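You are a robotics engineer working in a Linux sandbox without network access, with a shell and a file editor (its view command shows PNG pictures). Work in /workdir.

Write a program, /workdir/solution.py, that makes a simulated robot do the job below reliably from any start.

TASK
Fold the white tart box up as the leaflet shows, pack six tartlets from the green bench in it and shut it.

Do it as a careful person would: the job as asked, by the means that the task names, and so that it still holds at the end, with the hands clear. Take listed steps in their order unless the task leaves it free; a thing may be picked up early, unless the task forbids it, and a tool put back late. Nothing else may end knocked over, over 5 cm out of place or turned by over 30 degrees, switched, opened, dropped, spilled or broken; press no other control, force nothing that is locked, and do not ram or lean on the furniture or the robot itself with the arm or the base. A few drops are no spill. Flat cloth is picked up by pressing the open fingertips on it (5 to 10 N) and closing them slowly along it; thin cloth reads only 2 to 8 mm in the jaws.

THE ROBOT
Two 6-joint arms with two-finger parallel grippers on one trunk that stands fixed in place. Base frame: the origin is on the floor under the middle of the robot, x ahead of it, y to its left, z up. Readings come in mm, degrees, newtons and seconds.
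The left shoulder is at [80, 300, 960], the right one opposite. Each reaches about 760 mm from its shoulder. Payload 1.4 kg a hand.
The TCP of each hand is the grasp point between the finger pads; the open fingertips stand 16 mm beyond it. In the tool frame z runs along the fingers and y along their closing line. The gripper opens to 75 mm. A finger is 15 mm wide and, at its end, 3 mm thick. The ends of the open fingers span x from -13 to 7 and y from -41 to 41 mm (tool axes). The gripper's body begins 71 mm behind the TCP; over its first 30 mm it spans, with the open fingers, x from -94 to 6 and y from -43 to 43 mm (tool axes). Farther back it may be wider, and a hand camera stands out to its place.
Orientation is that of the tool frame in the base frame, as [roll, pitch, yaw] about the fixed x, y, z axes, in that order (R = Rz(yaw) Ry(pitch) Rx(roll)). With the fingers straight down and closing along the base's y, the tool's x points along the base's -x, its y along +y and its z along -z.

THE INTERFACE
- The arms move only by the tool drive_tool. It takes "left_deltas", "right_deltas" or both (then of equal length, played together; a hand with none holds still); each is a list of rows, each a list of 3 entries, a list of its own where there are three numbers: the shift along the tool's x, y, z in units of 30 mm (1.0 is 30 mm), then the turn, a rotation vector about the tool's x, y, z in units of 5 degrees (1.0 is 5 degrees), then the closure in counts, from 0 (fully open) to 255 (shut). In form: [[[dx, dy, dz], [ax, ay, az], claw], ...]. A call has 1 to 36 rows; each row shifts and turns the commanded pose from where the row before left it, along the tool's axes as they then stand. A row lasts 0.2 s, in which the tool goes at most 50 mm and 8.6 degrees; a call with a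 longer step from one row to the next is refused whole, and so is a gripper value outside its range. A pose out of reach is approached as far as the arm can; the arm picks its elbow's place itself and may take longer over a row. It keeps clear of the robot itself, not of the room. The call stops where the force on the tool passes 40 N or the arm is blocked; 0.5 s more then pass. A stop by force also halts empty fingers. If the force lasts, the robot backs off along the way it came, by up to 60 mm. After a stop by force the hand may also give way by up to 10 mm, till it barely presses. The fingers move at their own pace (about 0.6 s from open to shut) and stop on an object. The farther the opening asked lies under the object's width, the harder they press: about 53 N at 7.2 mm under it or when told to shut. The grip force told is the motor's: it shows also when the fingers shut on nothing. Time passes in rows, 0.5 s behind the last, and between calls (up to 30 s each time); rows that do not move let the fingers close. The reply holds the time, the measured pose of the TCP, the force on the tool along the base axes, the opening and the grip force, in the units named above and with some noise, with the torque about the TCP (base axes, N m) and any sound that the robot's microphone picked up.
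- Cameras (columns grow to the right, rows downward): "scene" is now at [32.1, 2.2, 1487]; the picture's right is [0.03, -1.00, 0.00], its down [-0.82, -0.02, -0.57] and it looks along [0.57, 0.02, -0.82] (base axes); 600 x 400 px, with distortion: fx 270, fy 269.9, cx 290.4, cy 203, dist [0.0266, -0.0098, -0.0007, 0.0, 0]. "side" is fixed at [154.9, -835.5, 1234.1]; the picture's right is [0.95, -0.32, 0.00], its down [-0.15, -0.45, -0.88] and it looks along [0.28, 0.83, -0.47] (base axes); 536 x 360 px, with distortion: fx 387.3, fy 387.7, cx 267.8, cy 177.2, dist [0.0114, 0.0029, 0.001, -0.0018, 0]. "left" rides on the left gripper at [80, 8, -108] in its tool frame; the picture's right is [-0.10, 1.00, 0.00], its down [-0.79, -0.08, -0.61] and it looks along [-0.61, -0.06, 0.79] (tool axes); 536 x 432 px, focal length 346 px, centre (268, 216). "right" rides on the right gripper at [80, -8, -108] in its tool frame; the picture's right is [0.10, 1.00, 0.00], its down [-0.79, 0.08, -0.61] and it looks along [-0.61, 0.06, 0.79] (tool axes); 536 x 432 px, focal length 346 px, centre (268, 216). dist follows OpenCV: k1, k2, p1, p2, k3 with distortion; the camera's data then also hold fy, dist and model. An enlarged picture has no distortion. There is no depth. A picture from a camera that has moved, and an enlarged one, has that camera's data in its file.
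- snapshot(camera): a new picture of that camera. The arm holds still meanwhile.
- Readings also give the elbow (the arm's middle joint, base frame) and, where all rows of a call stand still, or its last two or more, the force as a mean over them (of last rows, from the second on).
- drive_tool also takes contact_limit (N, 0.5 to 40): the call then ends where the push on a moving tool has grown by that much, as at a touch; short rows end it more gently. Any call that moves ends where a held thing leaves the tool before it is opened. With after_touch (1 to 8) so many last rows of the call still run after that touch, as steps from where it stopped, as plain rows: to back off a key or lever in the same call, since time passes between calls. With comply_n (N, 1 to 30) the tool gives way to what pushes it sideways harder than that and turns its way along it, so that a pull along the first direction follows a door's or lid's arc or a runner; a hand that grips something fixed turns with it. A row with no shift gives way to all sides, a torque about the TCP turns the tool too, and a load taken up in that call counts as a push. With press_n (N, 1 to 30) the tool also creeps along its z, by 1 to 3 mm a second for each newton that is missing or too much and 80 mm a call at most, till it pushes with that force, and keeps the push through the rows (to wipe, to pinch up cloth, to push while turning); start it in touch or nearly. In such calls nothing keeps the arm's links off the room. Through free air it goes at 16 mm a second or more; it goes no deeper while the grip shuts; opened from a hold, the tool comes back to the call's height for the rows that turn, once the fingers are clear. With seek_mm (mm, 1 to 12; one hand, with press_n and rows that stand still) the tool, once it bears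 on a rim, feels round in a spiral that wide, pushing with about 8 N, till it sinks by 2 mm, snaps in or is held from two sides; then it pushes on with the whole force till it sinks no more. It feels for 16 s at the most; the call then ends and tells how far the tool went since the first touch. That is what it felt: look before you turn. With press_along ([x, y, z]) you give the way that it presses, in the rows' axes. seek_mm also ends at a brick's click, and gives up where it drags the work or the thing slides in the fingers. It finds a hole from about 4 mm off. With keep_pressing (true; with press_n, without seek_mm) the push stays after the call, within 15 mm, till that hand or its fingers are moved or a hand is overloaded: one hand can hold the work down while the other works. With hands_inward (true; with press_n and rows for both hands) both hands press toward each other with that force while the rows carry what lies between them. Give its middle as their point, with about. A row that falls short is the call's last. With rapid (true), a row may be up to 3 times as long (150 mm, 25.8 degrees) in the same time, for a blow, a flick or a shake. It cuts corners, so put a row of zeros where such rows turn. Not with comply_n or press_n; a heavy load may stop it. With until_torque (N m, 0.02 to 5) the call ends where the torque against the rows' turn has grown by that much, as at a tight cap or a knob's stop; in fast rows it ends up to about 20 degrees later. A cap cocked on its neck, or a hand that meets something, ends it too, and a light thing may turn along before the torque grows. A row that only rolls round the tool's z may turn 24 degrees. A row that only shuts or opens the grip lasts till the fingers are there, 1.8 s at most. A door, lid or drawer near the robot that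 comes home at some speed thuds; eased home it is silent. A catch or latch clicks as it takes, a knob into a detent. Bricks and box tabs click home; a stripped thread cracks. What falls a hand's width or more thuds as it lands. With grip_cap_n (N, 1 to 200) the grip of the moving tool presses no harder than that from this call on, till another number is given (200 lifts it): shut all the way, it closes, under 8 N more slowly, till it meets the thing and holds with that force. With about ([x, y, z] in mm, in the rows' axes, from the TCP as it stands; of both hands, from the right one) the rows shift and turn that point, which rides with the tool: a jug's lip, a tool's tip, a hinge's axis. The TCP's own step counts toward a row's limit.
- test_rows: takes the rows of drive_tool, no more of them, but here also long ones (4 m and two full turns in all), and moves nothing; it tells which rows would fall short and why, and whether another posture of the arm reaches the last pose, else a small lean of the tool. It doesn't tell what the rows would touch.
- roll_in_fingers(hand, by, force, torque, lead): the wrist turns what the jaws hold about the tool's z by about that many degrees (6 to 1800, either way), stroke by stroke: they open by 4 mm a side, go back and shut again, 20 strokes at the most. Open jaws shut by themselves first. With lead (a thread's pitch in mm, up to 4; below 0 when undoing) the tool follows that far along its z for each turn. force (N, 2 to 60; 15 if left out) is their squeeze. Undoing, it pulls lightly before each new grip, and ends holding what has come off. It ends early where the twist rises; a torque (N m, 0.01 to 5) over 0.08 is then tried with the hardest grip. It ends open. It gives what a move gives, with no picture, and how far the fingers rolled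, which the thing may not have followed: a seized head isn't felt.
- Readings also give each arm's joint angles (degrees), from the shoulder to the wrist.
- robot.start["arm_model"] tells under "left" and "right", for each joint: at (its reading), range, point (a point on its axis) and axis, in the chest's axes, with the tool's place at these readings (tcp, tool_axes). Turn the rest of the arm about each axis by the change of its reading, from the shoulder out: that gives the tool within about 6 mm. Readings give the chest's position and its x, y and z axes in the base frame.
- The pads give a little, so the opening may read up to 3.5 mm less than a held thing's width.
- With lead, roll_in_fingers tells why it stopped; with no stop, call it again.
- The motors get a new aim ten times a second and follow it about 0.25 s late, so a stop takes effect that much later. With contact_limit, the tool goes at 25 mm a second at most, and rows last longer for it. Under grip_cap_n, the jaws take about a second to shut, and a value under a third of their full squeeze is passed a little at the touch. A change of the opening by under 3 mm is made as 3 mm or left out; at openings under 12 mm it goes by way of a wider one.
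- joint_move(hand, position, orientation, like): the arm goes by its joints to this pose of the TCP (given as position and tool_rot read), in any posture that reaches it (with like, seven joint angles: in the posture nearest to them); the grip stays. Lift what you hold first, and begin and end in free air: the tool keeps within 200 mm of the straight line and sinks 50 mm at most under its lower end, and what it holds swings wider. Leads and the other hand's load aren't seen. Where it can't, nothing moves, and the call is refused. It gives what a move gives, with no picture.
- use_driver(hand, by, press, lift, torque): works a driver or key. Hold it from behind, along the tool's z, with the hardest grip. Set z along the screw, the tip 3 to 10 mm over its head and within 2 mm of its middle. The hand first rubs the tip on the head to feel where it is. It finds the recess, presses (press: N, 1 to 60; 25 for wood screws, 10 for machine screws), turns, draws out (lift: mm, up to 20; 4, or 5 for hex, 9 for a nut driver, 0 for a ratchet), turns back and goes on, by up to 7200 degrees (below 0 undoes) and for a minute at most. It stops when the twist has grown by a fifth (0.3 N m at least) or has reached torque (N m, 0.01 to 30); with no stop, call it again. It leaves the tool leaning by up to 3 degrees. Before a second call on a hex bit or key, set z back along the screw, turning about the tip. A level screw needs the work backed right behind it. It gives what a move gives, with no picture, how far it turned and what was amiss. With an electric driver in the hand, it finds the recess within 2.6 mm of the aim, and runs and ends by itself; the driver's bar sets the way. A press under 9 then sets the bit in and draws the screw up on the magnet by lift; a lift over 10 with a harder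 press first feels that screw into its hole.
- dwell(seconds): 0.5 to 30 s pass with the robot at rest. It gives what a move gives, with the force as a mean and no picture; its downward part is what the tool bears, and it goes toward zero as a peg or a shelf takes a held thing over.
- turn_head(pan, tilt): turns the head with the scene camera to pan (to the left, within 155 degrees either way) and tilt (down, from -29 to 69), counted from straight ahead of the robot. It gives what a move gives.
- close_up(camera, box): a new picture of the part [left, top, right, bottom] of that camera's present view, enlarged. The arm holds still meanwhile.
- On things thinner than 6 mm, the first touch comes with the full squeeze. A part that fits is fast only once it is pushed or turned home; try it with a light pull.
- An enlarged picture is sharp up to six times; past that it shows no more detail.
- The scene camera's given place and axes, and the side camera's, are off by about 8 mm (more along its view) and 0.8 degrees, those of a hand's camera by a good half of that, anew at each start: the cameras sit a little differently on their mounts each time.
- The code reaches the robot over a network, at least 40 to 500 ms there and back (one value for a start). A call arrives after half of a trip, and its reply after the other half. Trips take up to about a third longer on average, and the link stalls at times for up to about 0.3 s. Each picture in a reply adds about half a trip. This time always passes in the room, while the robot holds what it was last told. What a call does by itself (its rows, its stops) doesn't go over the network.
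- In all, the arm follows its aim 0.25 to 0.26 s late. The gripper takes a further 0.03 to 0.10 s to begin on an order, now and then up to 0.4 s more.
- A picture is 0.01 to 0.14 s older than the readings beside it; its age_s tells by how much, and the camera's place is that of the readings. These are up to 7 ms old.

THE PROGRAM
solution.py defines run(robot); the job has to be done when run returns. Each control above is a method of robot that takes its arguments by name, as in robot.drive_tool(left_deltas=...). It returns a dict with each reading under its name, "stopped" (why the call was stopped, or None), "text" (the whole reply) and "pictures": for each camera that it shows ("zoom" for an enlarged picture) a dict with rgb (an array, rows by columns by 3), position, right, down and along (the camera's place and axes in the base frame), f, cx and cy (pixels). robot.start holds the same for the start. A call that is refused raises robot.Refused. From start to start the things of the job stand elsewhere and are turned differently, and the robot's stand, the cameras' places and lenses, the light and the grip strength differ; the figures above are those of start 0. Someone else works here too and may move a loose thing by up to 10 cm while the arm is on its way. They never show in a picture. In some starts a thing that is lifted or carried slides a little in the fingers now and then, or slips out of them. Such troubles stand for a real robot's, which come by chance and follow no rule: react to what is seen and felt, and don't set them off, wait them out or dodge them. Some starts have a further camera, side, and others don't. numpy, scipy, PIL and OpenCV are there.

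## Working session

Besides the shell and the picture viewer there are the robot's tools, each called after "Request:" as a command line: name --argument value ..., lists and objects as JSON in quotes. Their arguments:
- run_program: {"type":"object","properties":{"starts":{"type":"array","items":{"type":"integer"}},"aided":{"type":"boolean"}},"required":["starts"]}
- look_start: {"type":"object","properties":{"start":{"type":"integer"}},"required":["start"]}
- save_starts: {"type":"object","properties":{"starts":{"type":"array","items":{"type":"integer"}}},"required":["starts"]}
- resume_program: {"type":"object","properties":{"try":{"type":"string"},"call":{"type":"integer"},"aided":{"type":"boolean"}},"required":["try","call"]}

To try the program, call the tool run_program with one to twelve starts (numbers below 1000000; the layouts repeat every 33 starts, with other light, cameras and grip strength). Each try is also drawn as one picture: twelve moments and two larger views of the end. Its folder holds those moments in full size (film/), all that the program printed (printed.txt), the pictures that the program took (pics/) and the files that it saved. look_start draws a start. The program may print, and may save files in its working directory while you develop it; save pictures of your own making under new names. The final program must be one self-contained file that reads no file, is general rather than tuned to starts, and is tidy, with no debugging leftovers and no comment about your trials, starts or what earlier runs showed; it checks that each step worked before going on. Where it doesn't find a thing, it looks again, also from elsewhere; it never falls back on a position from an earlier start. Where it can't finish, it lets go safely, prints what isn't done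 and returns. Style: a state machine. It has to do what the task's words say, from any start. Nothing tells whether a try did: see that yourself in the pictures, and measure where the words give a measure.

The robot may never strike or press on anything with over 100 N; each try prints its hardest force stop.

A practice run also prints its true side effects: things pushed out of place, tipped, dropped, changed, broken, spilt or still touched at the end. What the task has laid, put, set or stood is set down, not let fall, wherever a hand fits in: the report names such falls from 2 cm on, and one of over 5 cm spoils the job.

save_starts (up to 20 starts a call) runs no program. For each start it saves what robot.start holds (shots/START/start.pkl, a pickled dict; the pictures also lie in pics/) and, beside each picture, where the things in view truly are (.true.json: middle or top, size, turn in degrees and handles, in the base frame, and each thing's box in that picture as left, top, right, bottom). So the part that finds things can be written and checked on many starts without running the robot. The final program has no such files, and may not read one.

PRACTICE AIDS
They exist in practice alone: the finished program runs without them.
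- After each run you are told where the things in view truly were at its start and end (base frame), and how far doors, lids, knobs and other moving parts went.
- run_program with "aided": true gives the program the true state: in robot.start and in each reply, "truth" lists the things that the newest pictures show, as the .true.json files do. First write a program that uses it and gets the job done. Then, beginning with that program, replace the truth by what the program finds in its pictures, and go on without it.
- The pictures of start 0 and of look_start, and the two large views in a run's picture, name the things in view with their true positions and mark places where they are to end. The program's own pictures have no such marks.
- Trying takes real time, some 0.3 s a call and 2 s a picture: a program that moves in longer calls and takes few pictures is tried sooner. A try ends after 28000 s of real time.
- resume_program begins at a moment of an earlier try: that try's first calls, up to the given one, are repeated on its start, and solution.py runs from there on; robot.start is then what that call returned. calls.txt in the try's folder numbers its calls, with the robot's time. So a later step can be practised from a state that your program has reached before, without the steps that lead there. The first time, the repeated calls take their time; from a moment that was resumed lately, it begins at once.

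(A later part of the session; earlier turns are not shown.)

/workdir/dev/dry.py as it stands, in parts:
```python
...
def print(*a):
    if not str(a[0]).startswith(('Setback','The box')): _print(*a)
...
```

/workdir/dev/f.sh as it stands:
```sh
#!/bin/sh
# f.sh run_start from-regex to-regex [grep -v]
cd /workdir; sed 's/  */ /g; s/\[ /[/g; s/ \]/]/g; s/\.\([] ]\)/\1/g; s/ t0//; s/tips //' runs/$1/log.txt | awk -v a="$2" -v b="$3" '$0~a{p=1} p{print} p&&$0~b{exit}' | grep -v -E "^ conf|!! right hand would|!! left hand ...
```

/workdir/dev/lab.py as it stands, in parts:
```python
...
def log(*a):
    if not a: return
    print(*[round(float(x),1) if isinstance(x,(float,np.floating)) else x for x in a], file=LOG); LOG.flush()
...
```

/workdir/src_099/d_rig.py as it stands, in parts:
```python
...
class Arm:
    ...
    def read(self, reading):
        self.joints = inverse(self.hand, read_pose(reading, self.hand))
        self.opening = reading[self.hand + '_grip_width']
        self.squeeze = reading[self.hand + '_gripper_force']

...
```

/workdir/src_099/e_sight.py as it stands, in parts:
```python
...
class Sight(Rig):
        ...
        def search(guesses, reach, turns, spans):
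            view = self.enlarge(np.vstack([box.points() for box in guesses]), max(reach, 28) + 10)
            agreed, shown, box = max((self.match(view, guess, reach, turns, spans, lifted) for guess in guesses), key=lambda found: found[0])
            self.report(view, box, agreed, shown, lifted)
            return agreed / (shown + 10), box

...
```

```bash
cd /workdir; W=175 dev/f.sh 099_start0 "packing the six" "XXX" | head -70
```

```text
@751 packing the six tartlets t=1404/1622
shut (0, 12, 1)
 > over r [-5 46 70] [-5 85 31] err [-4 -0 -0] F [-1 2 5] w 55.1 g 1 box[406 -127] y175 bw=90 l=59
 look773 0.36 [409 -134] 174 e [0 -1 -0] bw=90(90) l=61(59) f=66(68)
@773 lid t=1436/1663
 > under l [-4 -57 97] [-4 -31 123] err [-3 -2 2] F [8 -8 3] w 37.0 g 1 box[405 -127] y175 
 > tuck l [-0 -62 56] [0 -41 77] err [2 4 1] F [2 -1 5] w 30.3 g 1 box[404 -131] y175 
 > turned l [-8 -71 83] [-9 -39 86] err [-8 6 10] F [13 -10 -2] w 32.6 g 0 box[405 -132] y174 
 > pressed l [-1 -88 53] [-1 -44 57] err [-1 7 21] F [-4 3 10] w 43.7 g 0 box[405 -132] y174 
 look824 0.30 [408 -138] 173 e [1 0 1] bw=50(49) l=49(52) f=67(38)
shut (0, 12, 1)
 > over r [-1 56 85] [-0 94 45] err [-12 -1 7] F [-2 3 11] w 55.1 g 2 box[416 -118] y177 bw=78 l=57
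 look850 0.32 [419 -126] 176 e [1 -1 -0] bw=79(78) l=56(57) f=69(38) nbe=89(127)
 look853 0.33 [419 -126] 176 e [1 -1 -0] bw=82(80) l=56(58) f=47(38) nbe=89(123)
 look856 0.34 [419 -126] 176 e [0 -1 -0] bw=85(84) l=59(60) f=38(38) nbe=89(118)
 look859 0.38 [419 -126] 176 e [0 -0 -0] bw=87(86) l=83(83) f=33(38)
SETBACK the lid does not stand as it should ['shut:2137', 'slope_lid:2085'] box[416 -119] y177 bw=86 f=38 l=80
 look870 0.32 [418 -126] 176 e [-0 -1 1] bw=55(51) l=48(53) f=108(38)
shut (0, 12, 1)
 > over r [6 48 64] [8 89 25] err [-0 2 -12] F [-1 1 4] w 56.2 g 1 box[422 -115] y178 bw=85 l=73
 look896 0.38 [425 -122] 177 e [1 -0 1] bw=86(85) l=73(73) f=36(38)
@896 lid t=1602/1883
 > under l [-2 -63 75] [-2 -37 101] err [-2 -0 -1] F [10 -7 2] w 37.0 g 1 box[422 -122] y178 
 > tuck l [-1 -65 59] [-1 -44 81] err [0 4 5] F [1 -2 9] w 30.0 g 0 box[421 -126] y178 
 > turned l [-6 -78 83] [-7 -45 86] err [-5 6 10] F [7 -7 -0] w 32.9 g 0 box[421 -126] y178 
 > pressed l [3 -98 53] [3 -54 56] err [4 4 20] F [-8 6 12] w 44.0 g 0 box[421 -126] y178 
 look947 0.31 [424 -135] 177 e [-0 -2 1] bw=55(50) l=48(54) f=106(31)
shut (0, 24, 1)
 ~moved [-3 15] drive_tool ['shut:2135', 'push_lid_over:2072']
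 > over r [-3 74 82] [-3 114 43] err [-15 5 5] F [-2 3 10] w 56.2 g 2 box[433 -101] y180 bw=68 l=58
 look973 0.19 [436 -107] 180 e [0 1 1] bw=68(68) l=68(58) f=61(31) nbe=89(94)
 look974 -0.02 [427 -139] 180 e [-9 -31 1] bw=133(68) l=58(58) f=66(31) nbe=89(94)
 look975 0.26 [436 -108] 180 e [0 -0 1] bw=71(69) l=56(58) f=31(31) nbe=89(94)
 look976 0.29 [436 -108] 179 e [0 -1 1] bw=71(69) l=57(58) f=28(31) nbe=89(94)
 look979 0.28 [436 -107] 180 e [0 -1 -0] bw=72(70) l=57(58) f=28(31) nbe=89(95) fbe=90(98)
 look982 0.31 [436 -105] 180 e [-1 -0 -0] bw=73(71) l=57(58) f=29(31) nbe=89(95) fbe=90(98)
 look985 0.32 [437 -103] 180 e [-0 -0 -0] bw=75(74) l=58(58) f=30(31) nbe=89(95) fbe=90(99)
SETBACK the lid does not stand as it should ['shut:2137', 'slope_lid:2085'] box[434 -96] y181 bw=76 f=31 l=59
 look996 0.30 [437 -101] 180 e [0 -1 0] bw=53(51) l=52(55) f=112(31) fbe=90(100)
shut (0, 12, 1)
 ~moved [-2 18] drive_tool ['shut:2135', 'push_lid_over:2072']
 > over r [-2 75 80] [-1 114 40] err [-11 3 2] F [-2 2 8] w 55.9 g 2 box[442 -64] y182 bw=68 l=58
 look1022 0.14 [446 -91] 182 e [0 -20 1] bw=93(68) l=43(58) f=67(31) nbe=89(96) fbe=90(98)
 look1023 -0.01 [434 -101] 182 e [-12 -30 1] bw=119(68) l=61(58) f=65(31) nbe=89(96) fbe=90(98)
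 look1024 0.16 [446 -94] 182 e [1 -23 1] bw=97(68) l=37(58) f=87(31) nbe=89(96) fbe=90(98)
 look1025 0.32 [445 -71] 182 e [-1 0 1] bw=70(68) l=58(58) f=28(31) nbe=89(96) fbe=90(98)
 look1028 0.33 [445 -71] 182 e [-1 -1 1] bw=71(69) l=57(58) f=28(31) nbe=89(97) fbe=90(98)
 look1031 0.33 [445 -70] 182 e [-1 -0 1] bw=71(70) l=57(58) f=29(31) nbe=89(97) fbe=90(98)
 look1034 0.33 [445 -69] 182 e [-1 -0 -0] bw=73(72) l=58(58) f=29(31) nbe=89(97) fbe=90(98)
SETBACK the lid does not stand as it should ['shut:2137', 'slope_lid:2085'] box[442 -61] y183 bw=74 f=31 l=58
 look1045 0.27 [445 -64] 182 e [-1 -0 -0] bw=54(51) l=53(55) f=103(31) fbe=90(98)
 look1046 0.29 [445 -64] 182 e [-1 0 -0] bw=53(51) l=53(55) f=29(31) fbe=90(98)
shut (0, 12, 1)
 ~moved [-5 20] drive_tool ['shut:2135', 'push_lid_over:2072']
 > over r [-1 74 81] [0 114 41] err [-11 2 3] F [-2 3 8] w 56.6 g 1 box[448 -26] y185 bw=68 l=58
 look1072 0.14 [454 -53] 185 e [2 -20 1] bw=92(68) l=41(58) f=82(31) nbe=89(97) fbe=90(98)
 look1073 0.19 [455 -57] 185 e [2 -24 1] bw=118(68) l=60(58) f=76(31) nbe=89(97) fbe=90(98)
 look1074 0.33 [452 -34] 185 e [-0 -1 1] bw=70(69) l=57(58) f=34(31) nbe=89(97) fbe=90(97)
 look1075 0.33 [452 -33] 185 e [-0 -0 1] bw=70(69) l=58(58) f=29(31) nbe=89(97) fbe=90(97)
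 look1078 0.33 [452 -33] 184 e [-0 0 1] bw=70(70) l=58(58) f=29(31) nbe=89(97) fbe=90(97)
 look1081 0.32 [452 -32] 185 e [-0 -1 -0] bw=72(71) l=58(58) f=28(31) nbe=89(97) fbe=90(97)
 look1084 0.32 [452 -32] 185 e [-0 -1 -0] bw=74(73) l=58(58) f=28(31) nbe=89(97) fbe=90(97)
SETBACK the lid does not stand as it should ['shut:2137', 'slope_lid:2085'] box[448 -24] y186 bw=75 f=31 l=58
 look1095 0.28 [452 -28] 185 e [-0 -1 1] bw=54(51) l=52(55) f=108(31) fbe=90(98)
bring [400 -140] 176.0
 > pinch l [-107 4 35] err [-1 2 3] F [1 -0 6] w 2.2 g 53 box[447 -20] y186 
 ~moved [-45 -104] drive_tool ['shut:2131', 'ready:1322', 'carry:1289']
SETBACK there is no clear way for the hand ['park:964', 'reach:955', 'travel:818'] box[402 -124] y177 
FAILED SystemExit('patience') ['trouble:2307']
```

```bash
cd /workdir; W=175 dev/f.sh 099_start11 "packing the six" "XXX" | head -60; for n in 1 2 8 14 15 16 17 18 19; do W=150 dev/f.sh 099_start$n "packing the six" "XXX" | grep -E "look|under|tuck|SETB" | sed 's/e \[.*\]//; s/F \[.*box/box/' ; echo; done
```

```text
@881 packing the six tartlets t=1943/2141
shut (0, 12, 1)
 > over r [-4 45 71] [-3 83 32] err [-2 -1 1] F [1 1 7] w 54.7 g 0 box[409 -143] y175 bw=91 l=59
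 look902 0.31 [404 -142] 175 e [2 -2 -0] bw=91(91) l=60(59) f=67(68)
@902 lid t=1981/2186
 > under l [-6 -55 96] [-5 -29 122] err [-3 -3 0] F [9 -9 2] w 37.1 g 0 box[409 -142] y175 
 > tuck l [0 -64 52] [0 -42 73] err [3 -2 -3] F [-1 -1 5] w 30.4 g 2 box[409 -144] y175 
 > turned l [-7 -69 79] [-7 -37 82] err [-5 3 6] F [6 -6 -0] w 32.5 g 0 box[409 -145] y175 
 > pressed l [-3 -84 50] [-2 -40 54] err [0 7 18] F [-4 3 10] w 44.5 g 0 box[409 -145] y175 
 look946 0.24 [404 -143] 175 e [2 -1 -0] bw=51(49) l=50(52) f=44(42)
 look947 0.24 [404 -143] 175 e [2 -1 -0] bw=50(49) l=51(52) f=44(42)
 look948 0.11 [492 -203] 175 e [90 -61 -0] bw=96(49) l=52(52) f=57(42)
 look949 0.07 [468 -194] 175 e [66 -52 -0] bw=88(49) l=54(52) f=51(42)
 look950 0.06 [550 -150] 176 e [148 -8 1] bw=94(49) l=66(52) f=80(42)
 look951 0.07 [547 -151] 177 e [145 -9 2] bw=94(49) l=127(52) f=26(42)
shut (0, 12, 1)
 > over r [4 48 67] [6 90 28] err [-0 0 -10] F [-1 -1 4] w 57.3 g 1 box[416 -140] y175 bw=85 l=71
 look977 0.32 [412 -138] 175 e [2 -1 -0] bw=84(85) l=73(71) f=41(42)
@977 lid t=2154/2415
 > under l [-3 -62 77] [-3 -36 102] err [0 -5 -5] F [8 -9 2] w 37.1 g 0 box[415 -144] y175 
 > tuck l [-4 -65 71] [-3 -45 93] err [-5 4 16] F [1 -7 13] w 29.9 g 0 box[418 -154] y174 
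SETBACK the flap did not go in behind the front wall ['shut:2139', 'tuck_flap:2103'] box[418 -154] y174 bw=86 l=80 f=74
 look1021 0.18 [413 -161] 173 e [2 -2 0] bw=49(52) l=60(54) f=99(54) nw=92(88)
 look1022 0.10 [415 -138] 174 e [5 21 0] bw=44(52) l=55(54) f=123(54) nw=92(88)
 look1023 0.12 [530 -211] 174 e [120 -51 0] bw=96(52) l=75(54) f=88(54) nw=92(88)
 look1024 0.13 [511 -206] 174 e [100 -47 1] bw=94(52) l=64(54) f=63(54) nw=92(88)
 look1025 0.15 [529 -210] 173 e [118 -51 0] bw=96(52) l=75(54) f=88(54) nw=92(88)
 look1026 0.11 [505 -204] 173 e [95 -45 -0] bw=92(52) l=62(54) f=60(54) nw=92(88)
SETBACK the box cannot be made out ['observe:2207', 'look:1160'] box[417 -162] y173 bw=52 l=54 f=54
 look1027 0.19 [412 -161] 173 e [2 -2 0] bw=48(52) l=60(54) f=97(54) nw=92(88)
 look1028 0.09 [415 -138] 174 e [5 21 0] bw=21(52) l=81(54) f=116(54) nw=92(88)
 look1029 0.10 [537 -211] 173 e [126 -52 -0] bw=96(52) l=80(54) f=88(54) nw=92(88)
 look1030 0.11 [513 -204] 174 e [102 -45 0] bw=90(52) l=70(54) f=50(54) nw=92(88)
 look1031 0.17 [530 -211] 173 e [120 -51 0] bw=97(52) l=75(54) f=88(54) nw=92(88)
 look1032 0.10 [517 -205] 173 e [106 -46 -0] bw=92(52) l=71(54) f=56(54) nw=92(88)
shut (0, 24, 1)
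 > over r [-4 53 87] [-3 92 47] err [-13 0 8] F [0 3 11] w 56.0 g 0 box[428 -155] y175 bw=78 l=57
 look1058 0.25 [424 -151] 175 e [2 1 -0] bw=77(78) l=59(57) f=56(54) nbe=90(114)
 look1059 0.18 [421 -168] 175 e [-0 -16 -0] bw=98(80) l=40(58) f=53(54) nbe=90(113)
 look1062 0.32 [424 -153] 175 e [3 -1 -0] bw=84(83) l=61(60) f=55(54) nbe=90(107)
@1062 lid t=2358/2690
 > under l [-3 -44 108] [-3 -18 134] err [-0 -1 -1] F [7 -6 0] w 37.0 g 0 box[428 -155] y175 
 > tuck l [-9 -49 63] [-8 -28 84] err [-5 6 8] F [0 1 6] w 29.9 g 0 box[428 -155] y175 
SETBACK the flap did not go in behind the front wall ['shut:2139', 'tuck_flap:2103'] box[428 -155] y175 bw=87 l=88 f=42
 look1096 0.25 [423 -153] 175 e [2 -2 -0] bw=51(50) l=52(53) f=48(46)
 look1097 0.25 [423 -153] 175 e [2 -2 -0] bw=51(50) l=52(53) f=48(46)
shut (0, 24, 1)
 > over r [-2 50 81] [-1 90 41] err [-7 -2 3] F [-1 2 9] w 56.3 g 2 box[436 -147] y175 bw=80 l=60
 look1123 0.29 [430 -145] 175 e [1 -1 0] bw=81(80) l=60(60) f=46(46)
 look1126 0.34 [430 -143] 175 e [1 1 0] bw=83(84) l=72(70) f=44(46)
@1126 lid t=2468/2809
 > under l [-3 -61 83] [-3 -34 109] err [-2 -3 -3] F [8 -9 3] w 37.1 g 1 box[436 -152] y175 
 > tuck l [-3 -64 73] [-3 -44 95] err [-8 5 19] F [2 -7 13] w 30.1 g 0 box[439 -161] y173 
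SETBACK the flap did not go in behind the front wall ['shut:2139', 'tuck_flap:2103'] box[439 -161] y173 bw=86 l=80 f=73
 look1173 0.21 [431 -170] 174 e [2 -4 -0] fw=86(90) bw=52(52) l=58(54) f=111(54)
 look1174 0.11 [431 -145] 174 e [3 21 -0] bw=49(52) l=49(54) f=73(54)
 look1175 0.15 [493 -212] 174 e [64 -46 0] bw=98(52) l=52(54) f=71(54)
 look1176 0.13 [497 -212] 174 e [69 -46 -0] bw=97(52) l=55(54) f=74(54)
 look1177 0.17 [544 -218] 174 e [116 -52 -0] bw=97(52) l=84(54) f=74(54)
 look1178 0.06 [542 -209] 174 e [114 -43 0] bw=86(52) l=93(54) f=86(54)
 look831 0.38 [408 -146] 189  bw=90(90) l=63(61) f=65(68)
 > under l [6 -61 84] [6 -34 110] err [7 -5 -6] box[408 -145] y190 
 > tuck l [-1 -61 57] [-1 -40 79] err [-2 3 3] box[411 -149] y189 
 look880 0.40 [409 -147] 188  bw=88(88) l=94(93) f=99(87)

 look904 0.36 [432 -137] 190  bw=92(91) l=58(58) f=69(68)
 > under l [-1 -58 95] [-1 -32 121] err [-1 -3 -3] box[440 -130] y191 
 > tuck l [0 -61 56] [0 -40 78] err [1 3 2] box[440 -132] y191 
 look949 0.36 [431 -139] 189  bw=87(88) l=107(94) f=83(86)

 look786 0.34 [405 -126] 174  bw=91(91) l=61(60) f=65(67)
 > under l [-2 -55 97] [-1 -29 124] err [-1 0 3] box[410 -121] y175 
 > tuck l [1 -66 52] [1 -44 74] err [3 -1 -2] box[409 -124] y175 
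 look824 0.35 [408 -131] 172  bw=87(88) l=95(93) f=82(87)

 look785 0.30 [400 -142] 177  bw=89(90) l=66(62) f=62(66)
 > under l [-1 -56 87] [-1 -30 113] err [-0 -1 -0] box[398 -139] y177 
 > tuck l [-1 -59 56] [-1 -37 77] err [0 2 1] box[397 -140] y177 
 look826 0.37 [400 -142] 176  bw=87(87) l=94(92) f=69(87)

 look752 0.31 [405 -135] 176  bw=90(90) l=61(60) f=65(67)
 > under l [-5 -57 93] [-5 -30 119] err [-3 -2 -1] box[404 -138] y175 
 > tuck l [-3 -60 56] [-3 -39 77] err [-1 1 1] box[404 -139] y176 
 look792 0.36 [404 -135] 175  bw=87(88) l=96(93) f=69(86)

 look850 0.30 [411 -129] 171  bw=88(90) l=68(63) f=63(67)
 > under l [-1 -62 82] [-1 -35 107] err [-1 -5 -2] box[397 -129] y171 
 > tuck l [-2 -64 56] [-1 -43 78] err [-2 4 2] box[397 -137] y171 
 look898 0.37 [411 -136] 170  bw=86(88) l=95(93) f=88(87)

 look832 0.34 [402 -135] 175  bw=89(90) l=64(61) f=61(65)
 > under l [-1 -60 88] [-1 -33 114] err [0 -5 -3] box[396 -135] y174 
 > tuck l [-0 -63 55] [1 -41 77] err [2 3 1] box[395 -140] y175 
 look872 0.37 [403 -141] 174  bw=87(87) l=94(93) f=90(87)

 look873 0.35 [401 -136] 176  bw=91(91) l=64(63) f=65(67)
 > under l [-4 -60 83] [-4 -33 110] err [-2 -2 -3] box[410 -137] y176 
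 > tuck l [-3 -61 57] [-2 -39 78] err [2 4 2] box[408 -140] y177 
 look908 0.39 [399 -138] 176  bw=87(87) l=94(92) f=85(87)

 look971 0.37 [440 -142] 178  bw=91(91) l=61(61) f=66(68)
 > under l [-2 -57 92] [-2 -30 118] err [-2 -2 -1] box[437 -141] y178 
 > tuck l [-2 -63 56] [-1 -42 77] err [-1 2 1] box[436 -146] y178 
 look1017 0.41 [440 -149] 177  bw=90(87) l=91(93) f=71(87)
```

```bash
cd /workdir; for n in 1 2 8 14 15 16 17 18 19; do W=150 dev/f.sh 099_start$n "packing the six" "XXX" | grep -E "tuck|turned|pressed" | sed 's/box.*//; s/ w .*//' | tr '\n' ' '; echo; done; W=170 dev/f.sh 099_start7 "folding the inner wall" "XXX" | head -75
```

```text
 > tuck l [-1 -61 57] [-1 -40 79] err [-2 3 3] F [-1 0 4]  > turned l [1 -73 81] [1 -41 83] err [0 2 7] F [7 -12 -1]  > pressed l [1 -90 49] [1 -46 51] err [0 3 -0] F [-1 2 2] 
 > tuck l [0 -61 56] [0 -40 78] err [1 3 2] F [0 -0 6]  > turned l [-2 -68 80] [-2 -35 83] err [-3 7 7] F [7 -13 -1]  > pressed l [-0 -85 49] [-1 -41 52] err [-2 8 8] F [-1 2 4] 
 > tuck l [1 -66 52] [1 -44 74] err [3 -1 -2] F [-1 -1 5]  > turned l [-2 -65 81] [-3 -33 85] err [-7 11 8] F [10 -9 -2]  > pressed l [4 -92 51] [3 -48 53] err [-1 3 4] F [-1 3 4] 
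 > tuck l [-1 -59 56] [-1 -37 77] err [0 2 1] F [-0 -1 5]  > turned l [-5 -66 81] [-5 -33 84] err [-5 7 8] F [11 -10 -0]  > pressed l [-5 -84 51] [-5 -40 54] err [-4 7 10] F [-1 1 4] 
 > tuck l [-3 -60 56] [-3 -39 77] err [-1 1 1] F [-1 -1 4]  > turned l [-7 -63 79] [-7 -31 82] err [-5 8 6] F [11 -10 -0]  > pressed l [-2 -84 49] [-2 -40 52] err [-0 5 8] F [-0 1 4] 
 > tuck l [-2 -64 56] [-1 -43 78] err [-2 4 2] F [-3 -6 4]  > turned l [-3 -75 80] [-3 -42 83] err [-4 4 7] F [5 -5 1]  > pressed l [1 -93 51] [1 -48 53] err [0 4 8] F [1 -0 4] 
 > tuck l [-0 -63 55] [1 -41 77] err [2 3 1] F [-1 -3 5]  > turned l [-1 -77 76] [-1 -44 78] err [-2 1 2] F [12 -11 -2]  > pressed l [0 -91 48] [1 -46 51] err [-0 6 -0] F [-2 3 4] 
 > tuck l [-3 -61 57] [-2 -39 78] err [2 4 2] F [-1 -3 5]  > turned l [-9 -69 80] [-8 -35 82] err [-4 6 6] F [11 -11 -1]  > pressed l [-3 -87 51] [-3 -43 53] err [1 6 -0] F [2 1 2] 
 > tuck l [-2 -63 56] [-1 -42 77] err [-1 2 1] F [-1 0 4]  > turned l [-2 -69 80] [-2 -36 83] err [-5 6 7] F [10 -11 -1]  > pressed l [1 -88 49] [1 -44 52] err [-2 5 6] F [3 -1 3] 
@306 folding the inner wall t=543/608
roll 21
 > hold r [-125 3 9] [-50 3 -0] err [3 2 -1] F [2 2 19] w 74.8 g 0 box[365 -205] y179 
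 look315 0.36 [369 -205] 179 e [1 -2 0] 
 > up l [41 -102 46] [41 -83 74] err [-5 0 5] F [3 -8 3] w 33.7 g 0 box[364 -205] y179 fw=70 wt=6 iw=48
 > roll l [40 -79 42] [41 -48 75] err [-6 7 10] F [0 -3 -2] w 45.8 g 0 box[365 -206] y179 fw=90 wt=7 iw=54
 > roll l [40 -79 40] [40 -40 63] err [-7 6 11] F [4 -9 5] w 45.8 g 0 box[365 -206] y179 fw=90 wt=12 iw=70
 > roll l [40 -80 37] [39 -35 48] err [-7 7 6] F [3 -7 4] w 45.9 g 0 box[365 -206] y179 fw=90 wt=13 iw=92
 > roll l [41 -82 36] [40 -39 37] err [-6 6 5] F [4 -8 6] w 43.0 g 1 box[365 -206] y179 fw=90 wt=12 iw=107
 !! stopped in row 3 (left hand): the held thing left the tool; the commanded pose is now the measured one
 !! stopped in row 2 (left hand): the held thing left the tool; the commanded pose is now the measured one
 !! stopped in row 3 (left hand): the held thing left the tool; the commanded pose is now the measured one
 > pinch l [40 -77 37] [40 -68 37] err [-6 0 6] F [-7 11 1] w 9.0 g 55 box[365 -206] y179 fw=91 wt=48 iw=126
@348 squeezed t=606/686
 > press r [-86 -74 50] err [0 0 -4] F [2 1 21] w 0.0 g 41 box[364 -205] y179 fw=91 wt=56 iw=123
 > pressed r [-83 -72 45] err [3 2 -10] F [1 1 27] w 0.0 g 41 box[364 -205] y179 fw=90 wt=65 iw=114
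 > eased l [39 -79 37] [39 -66 37] err [-6 0 5] F [-6 8 -0] w 13.0 g 4 box[363 -205] y179 fw=90 wt=77 iw=91
 > pressed r [-84 -71 44] err [3 3 -10] F [2 1 27] w 0.0 g 41 box[363 -205] y179 fw=90 wt=74 iw=96
 > eased l [40 -79 12] [40 -64 12] err [-5 -1 4] F [1 -4 5] w 14.6 g 18 box[363 -204] y179 fw=89 wt=73 iw=99
 !! stopped in row 13 (left hand): the held thing left the tool; the commanded pose is now the measured one
SETBACK stopped in row 13 (left hand): the held thing left the tool; the commanded pose is now the measured one ['with_room:1965', 'roll_front:1597', 'lock_front:1631'] b
 look378 0.39 [367 -206] 179 e [1 -1 0] fw=52(53) wt=71(41) iw=41(73) ffe=83(88)
roll 21
 > hold r [-126 5 9] [-52 4 0] err [3 4 -1] F [-0 2 18] w 74.8 g 0 box[362 -207] y179 
 look388 0.34 [367 -206] 179 e [1 -1 0] wt=71(41) iw=42(73) ffe=83(88)
 > up l [45 -95 53] [46 -77 81] err [-1 6 11] F [3 -4 4] w 33.7 g 0 box[362 -206] y179 fw=53 wt=41 iw=73
 > roll l [42 -71 54] [44 -41 88] err [-3 14 22] F [0 -2 0] w 45.6 g 0 box[363 -207] y179 fw=66 wt=44 iw=75
 > roll l [42 -68 51] [44 -29 75] err [-3 16 22] F [4 -8 10] w 45.5 g 0 box[363 -207] y179 fw=68 wt=45 iw=75
 share left 0.8
 share left 0.8
 share left 0.7
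 > roll l [41 -69 50] [42 -25 62] err [-5 18 19] F [-1 2 15] w 45.5 g 0 box[363 -207] y179 fw=68 wt=45 iw=75
 share left 0.9
 share left 0.7
 share left 0.6
 share left 0.7
 > roll l [41 -70 50] [42 -28 53] err [-5 17 20] F [2 -4 14] w 42.3 g 0 box[363 -207] y179 fw=67 wt=46 iw=75
 > pinch l [39 -64 52] err [-7 8 21] F [-2 5 4] w 0.0 g 42 box[363 -207] y179 fw=67 wt=45 iw=75
SETBACK the jaws did not close on the rolled wall ['with_room:1965', 'roll_front:1594', 'check_pinch:1229'] box[363 -207] y179 fw=67 wt=45 iw=75
 look451 0.39 [367 -206] 179 e [1 -1 0] fw=52(52) wt=63(42) iw=51(73) ffe=83(88)
bring [365 -200] 172.0
 > pinch r [-104 -1 37] err [-2 -2 5] F [0 1 5] w 2.0 g 55 box[365 -207] y179 
 look466 0.37 [364 -199] 173 e [0 -2 0] wt=63(42) iw=51(73) ffe=83(88)
roll 27
 > hold r [-125 2 9] [-50 2 -0] err [3 1 -1] F [1 3 18] w 74.8 g 0 box[360 -199] y173 
 look476 0.32 [364 -200] 173 e [0 -2 0] wt=63(42) iw=51(73) ffe=83(88)
 > up l [46 -92 54] [47 -74 82] err [-1 9 12] F [5 -6 4] w 34.0 g 0 box[360 -199] y173 fw=53 wt=42 iw=73
 > roll l [41 -68 54] [42 -37 88] err [-5 16 22] F [1 -1 -0] w 46.2 g 0 box[360 -199] y173 fw=69 wt=44 iw=74
 > roll l [39 -65 52] [40 -26 76] err [-7 17 23] F [6 -7 8] w 46.1 g 0 box[360 -199] y173 fw=70 wt=45 iw=74
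 share left 0.9
 share left 0.7
 share left 0.7
 > roll l [39 -67 51] [39 -22 63] err [-7 19 20] F [6 -4 13] w 46.1 g 0 box[360 -199] y173 fw=70 wt=45 iw=74
 share left 0.7
 share left 0.5
 share left 0.6
 share left 0.5
 > roll l [38 -68 52] [39 -27 55] err [-7 17 22] F [-1 3 10] w 41.4 g 0 box[360 -199] y173 fw=68 wt=46 iw=74
 !! left hand out of reach, approached as far as the arm can: row 1 (row 1: the arm would meet the robot's body; short by 12.0 mm and 3.0 degrees)
SETBACK a row fell short ['with_room:1965', 'roll_front:1589'] box[360 -199] y173 fw=68 wt=46 iw=74
 ~moved [-12 -5] drive_tool ['recover:2222', 'let_go:1224']
 !! left hand out of reach, approached as far as the arm can: row 1 (row 1: the arm would meet the robot's body; short by 5.0 mm and 2.0 degrees)
 ~moved [-4 9] drive_tool ['park:964', 'reach:955', 'travel:816']
 look539 0.28 [346 -191] 163 e [1 -2 0] fw=49(65) wt=51(46) iw=63(75) ns=84(92) nfe=85(94) ffe=83(89)
bring [365 -215] 180.0
 > pinch r [-104 -0 35] err [-1 -1 4] F [0 1 6] w 2.1 g 55 box[343 -191] y163 
 ~moved [16 -23] drive_tool ['roll_front:1565', 'ready:1322', 'carry:1289']
 look554 0.37 [363 -214] 178 e [1 -1 1] wt=51(42) iw=64(73) ffe=83(88)
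roll 21
 > hold r [-127 6 10] [-53 6 -0] err [1 5 -1] F [-2 2 17] w 74.5 g 0 box[359 -214] y178 
 look564 0.35 [363 -214] 178 e [1 -2 1] wt=51(42) iw=64(73) ffe=83(88)
 > up l [45 -97 52] [46 -78 81] err [-2 5 11] F [3 -5 3] w 34.3 g 0 box[359 -214] y178 fw=48 wt=42 iw=73
 > roll l [42 -67 54] [43 -37 88] err [-5 16 22] F [1 -1 0] w 45.6 g 0 box[360 -214] y178 fw=68 wt=44 iw=74
 > roll l [40 -66 52] [41 -27 76] err [-7 17 23] F [5 -6 8] w 45.5 g 0 box[360 -214] y178 fw=70 wt=45 iw=74
 > roll l [41 -69 49] [41 -25 61] err [-7 16 18] F [4 -1 20] w 45.4 g 0 box[360 -214] y178 fw=70 wt=45 iw=74
```

```bash
cd /workdir; python3 - <<'E'
import re,glob
for f in sorted(glob.glob('runs/09[679]_*/log.txt')):
    L=open(f).read().split('\n');on=False
    for l in L:
        if 'squeezed' in l: on=True;out=f[5:-8]+' '
        elif on:
            v=re.search(r'> (\w+) . tips \[(.*?)\]',l)
            if v:
                p=[round(float(x)) for x in v[2].split()];a=re.search(r'wt=(\d+) iw=(\d+)',l);w=re.search(r' w ([\d.]+)',l)[1]
                out+=(f"R{p[1]},{p[2]}" if v[1]!='eased' else f"L{p[2]}w{float(w):.0f}")+f"({a[1]},{a[2]}) " if a else ''
            if 'click' in l: out+='C'*l.count('click')+' '
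            if l.startswith((' look','SETBACK')): on=False;print(out,l[:40] if 'SET' in l else '')
E
```

```text
096_start10 R-75,49(56,122) R-74,44(58,121) L33w12(72,100) R-73,44(69,111) L9w13(70,109) R-70,43(73,107) CC L6w12(85,94)  
096_start11 R-73,50(57,122) R-72,46(58,121) L33w12(73,99) R-72,46(70,111) CC L27w12(83,96)  
096_start12 R-73,49(56,122) R-71,43(71,109) CC L34w12(83,96)  
096_start13 CC  
096_start2  SETBACK stopped in row 6 (right hand): t
096_start2 R-77,42(0,66) R-76,37(0,66) L23w13(0,66) R-76,36(0,66) L19w13(0,66) R-72,37(0,66) L17w13(0,66) R-72,37(0,66) L17w12(0,66) R-59,-1(0,66) L16w13(0,66) R-59,-1(0,66) L15w12(0,66) R-50,-2(0,66) L14w13(0,66) R-50,-2(0,66) L14w12(0,66)  
096_start3 R-74,51(56,122) R-72,46(74,106) CC L34w12(83,96)  
096_start4 R-72,53(56,123) R-72,51(59,119) L36w11(71,102) R-71,45(69,111) L12w13(70,109) CC R-68,44(80,100) L10w12(81,98)  
096_start5 R-70,50(56,122) R-68,43(67,112) CC L32w12(83,96)  
096_start8 R-74,50(55,123) R-73,50(56,122) L37w13(62,105) R-72,44(69,107) CC L10w13(86,95)  
096_start9 R-72,51(55,123) R-73,44(69,110) CC L37w12(84,95)  
097_start0 R-76,51(56,122) R-76,50(56,122) L35w13(60,107) R-75,46(70,110) CC L11w13(85,96)  SETBACK a row fell short ['park:948', 'r
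097_start14 R-71,50(55,123) R-71,49(58,120) L36w11(68,105) R-71,45(69,111) CC L8w12(84,96)  
097_start2 R-72,51(54,123) R-73,51(55,122) L36w13(55,111) R-71,44(62,117) L15w12(69,106) R-69,43(80,100) CC L12w12(81,98)  
097_start6 R-77,48(56,123) R-76,47(60,118) L35w12(70,102) R-75,42(69,111) CC L7w12(84,96)  
097_start7 R-74,50(56,122) R-72,43(64,115) L36w13(74,95) R-70,42(72,99) CC L7w13(83,96)  
097_start8 R-75,50(56,123) R-73,47(66,114) L35w13(73,96) R-71,46(71,100) CC L10w13(82,97)  
099_start0 R-74,51(56,122) R-74,49(57,122) L35w13(73,97) R-72,45(69,111) CC L7w13(85,96)  
099_start1 R-78,50(55,123) R-76,44(63,114) L38w12(75,93) R-76,44(73,96) L10w9(71,109) CC R-73,45(82,98) L5w13(85,95)  
099_start11 R-71,50(55,123) R-69,44(69,109) CC L36w12(82,97)  
099_start14 R-74,51(54,123) R-75,51(55,122) L37w13(55,111) R-71,42(70,110) CC L6w12(86,95)  
099_start15 R-73,50(55,122) R-73,47(57,121) L36w12(73,98) R-72,46(69,111) CC L7w13(87,94)  
099_start16 CC  
099_start17 R-74,52(55,123) R-72,46(62,117) L35w12(74,94) R-70,44(73,96) L11w15(74,97) R-69,45(70,108) L8w14(70,108) R-69,45(70,110) CC L8w12(86,94)  
099_start18 R-76,50(57,122) R-76,50(60,119) L33w12(62,111) R-76,45(72,108) CC L14w12(82,98)  
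099_start19 R-73,53(56,122) R-73,53(57,122) L35w13(58,110) R-70,44(70,110) CC  SETBACK a row fell short ['with_room:196
099_start2 R-75,50(54,123) R-75,50(54,121) L37w13(53,110) R-74,42(60,119) L11w12(69,107) R-72,43(70,109) L5w13(70,109) R-72,43(73,108) CC L4w12(84,95)  
099_start7 R-74,50(56,123) R-72,45(65,114) L37w13(77,91) R-71,44(74,96) L12w15(73,99)  SETBACK stopped in row 13 (left hand): t
099_start7 R-83,45(39,125) R-82,42(47,105) L53w13(42,84) R-83,42(38,115) L49w13(41,87) R-83,43(43,86) L49w13(43,86) R-83,43(49,109) L49w13(48,81) R-90,36(52,118) L49w13(51,78) R-90,35(56,109) L49w12(52,78) R-84,43(53,120) L49w13(48,81) R-84,43(55,111) L49w13(48,81)  
099_start8 R-74,51(57,122) R-72,44(70,110) CC L33w12(82,97)  
```

```bash
cd /workdir; ls; wc -l src/*.py; cat dev/mk.sh; cat dev/x.py; cat /tmp/ed1.py; cat dev/final.py
```

```text
__pycache__
dev
m.png
m2.png
pics
runs
shots
solution.py
src
src_090
src_095
src_096
src_099
src_hold
src_old
start0
   168 src/a_geom.py
   106 src/b_box.py
   212 src/c_eyes.py
   333 src/d_rig.py
   352 src/e_sight.py
   155 src/f_hands.py
   427 src/g_fold.py
   240 src/h_pack.py
   164 src/i_shut.py
    95 src/j_job.py
     2 src/z_run.py
  2254 total
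#!/bin/sh
# usage: mk.sh [run_start call]  -> builds solution.py from src + lab + x.py
cd /workdir; python3 - "$@" <<'PY'
import sys,pickle,glob
src=''.join(open(f).read() for f in sorted(glob.glob('src/[a-y]_*.py')))+open('dev/lab.py').read()
if len(sys.argv)>2:
    d=glob.glob(f'runs/{sys.argv[1]}*')[0];m=pickle.load(open(d+'/marks.pkl','rb'))[int(sys.argv[2])];src+=f'\nRESUME={m!r}\n';print(d[5:],m[0])
src+=open('dev/x.py').read();open('solution.py','w').write(src);compile(src,'solution.py','exec')
PY
class X(Lab,Job):
    def main(s): s.work()
def sub(path, old, new, count=1):
    s = open(path).read()
    assert s.count(old) >= 1, (path, old[:70])
    assert count != 1 or s.count(old) == 1, ('ambiguous', path, old[:70])
    open(path, 'w').write(s.replace(old, new))
"builds the final solution.py: src without the development hooks"
import glob,re
src=''.join(open(f).read().rstrip('\n')+'\n\n\n' for f in sorted(glob.glob('/workdir/src/[a-z]_*.py')))
lines=[l for l in src.split('\n') if not re.match(r'\s*(log\(|self\.(show|mark|report|trouble|note)\(|self\.result = )',l)]
out=re.sub(r'\n{4,}','\n\n\n','\n'.join(lines)).rstrip('\n')+'\n'
compile(out,'solution.py','exec');open('/workdir/solution.py','w').write(out);print(len(out.split('\n')),'lines')
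```

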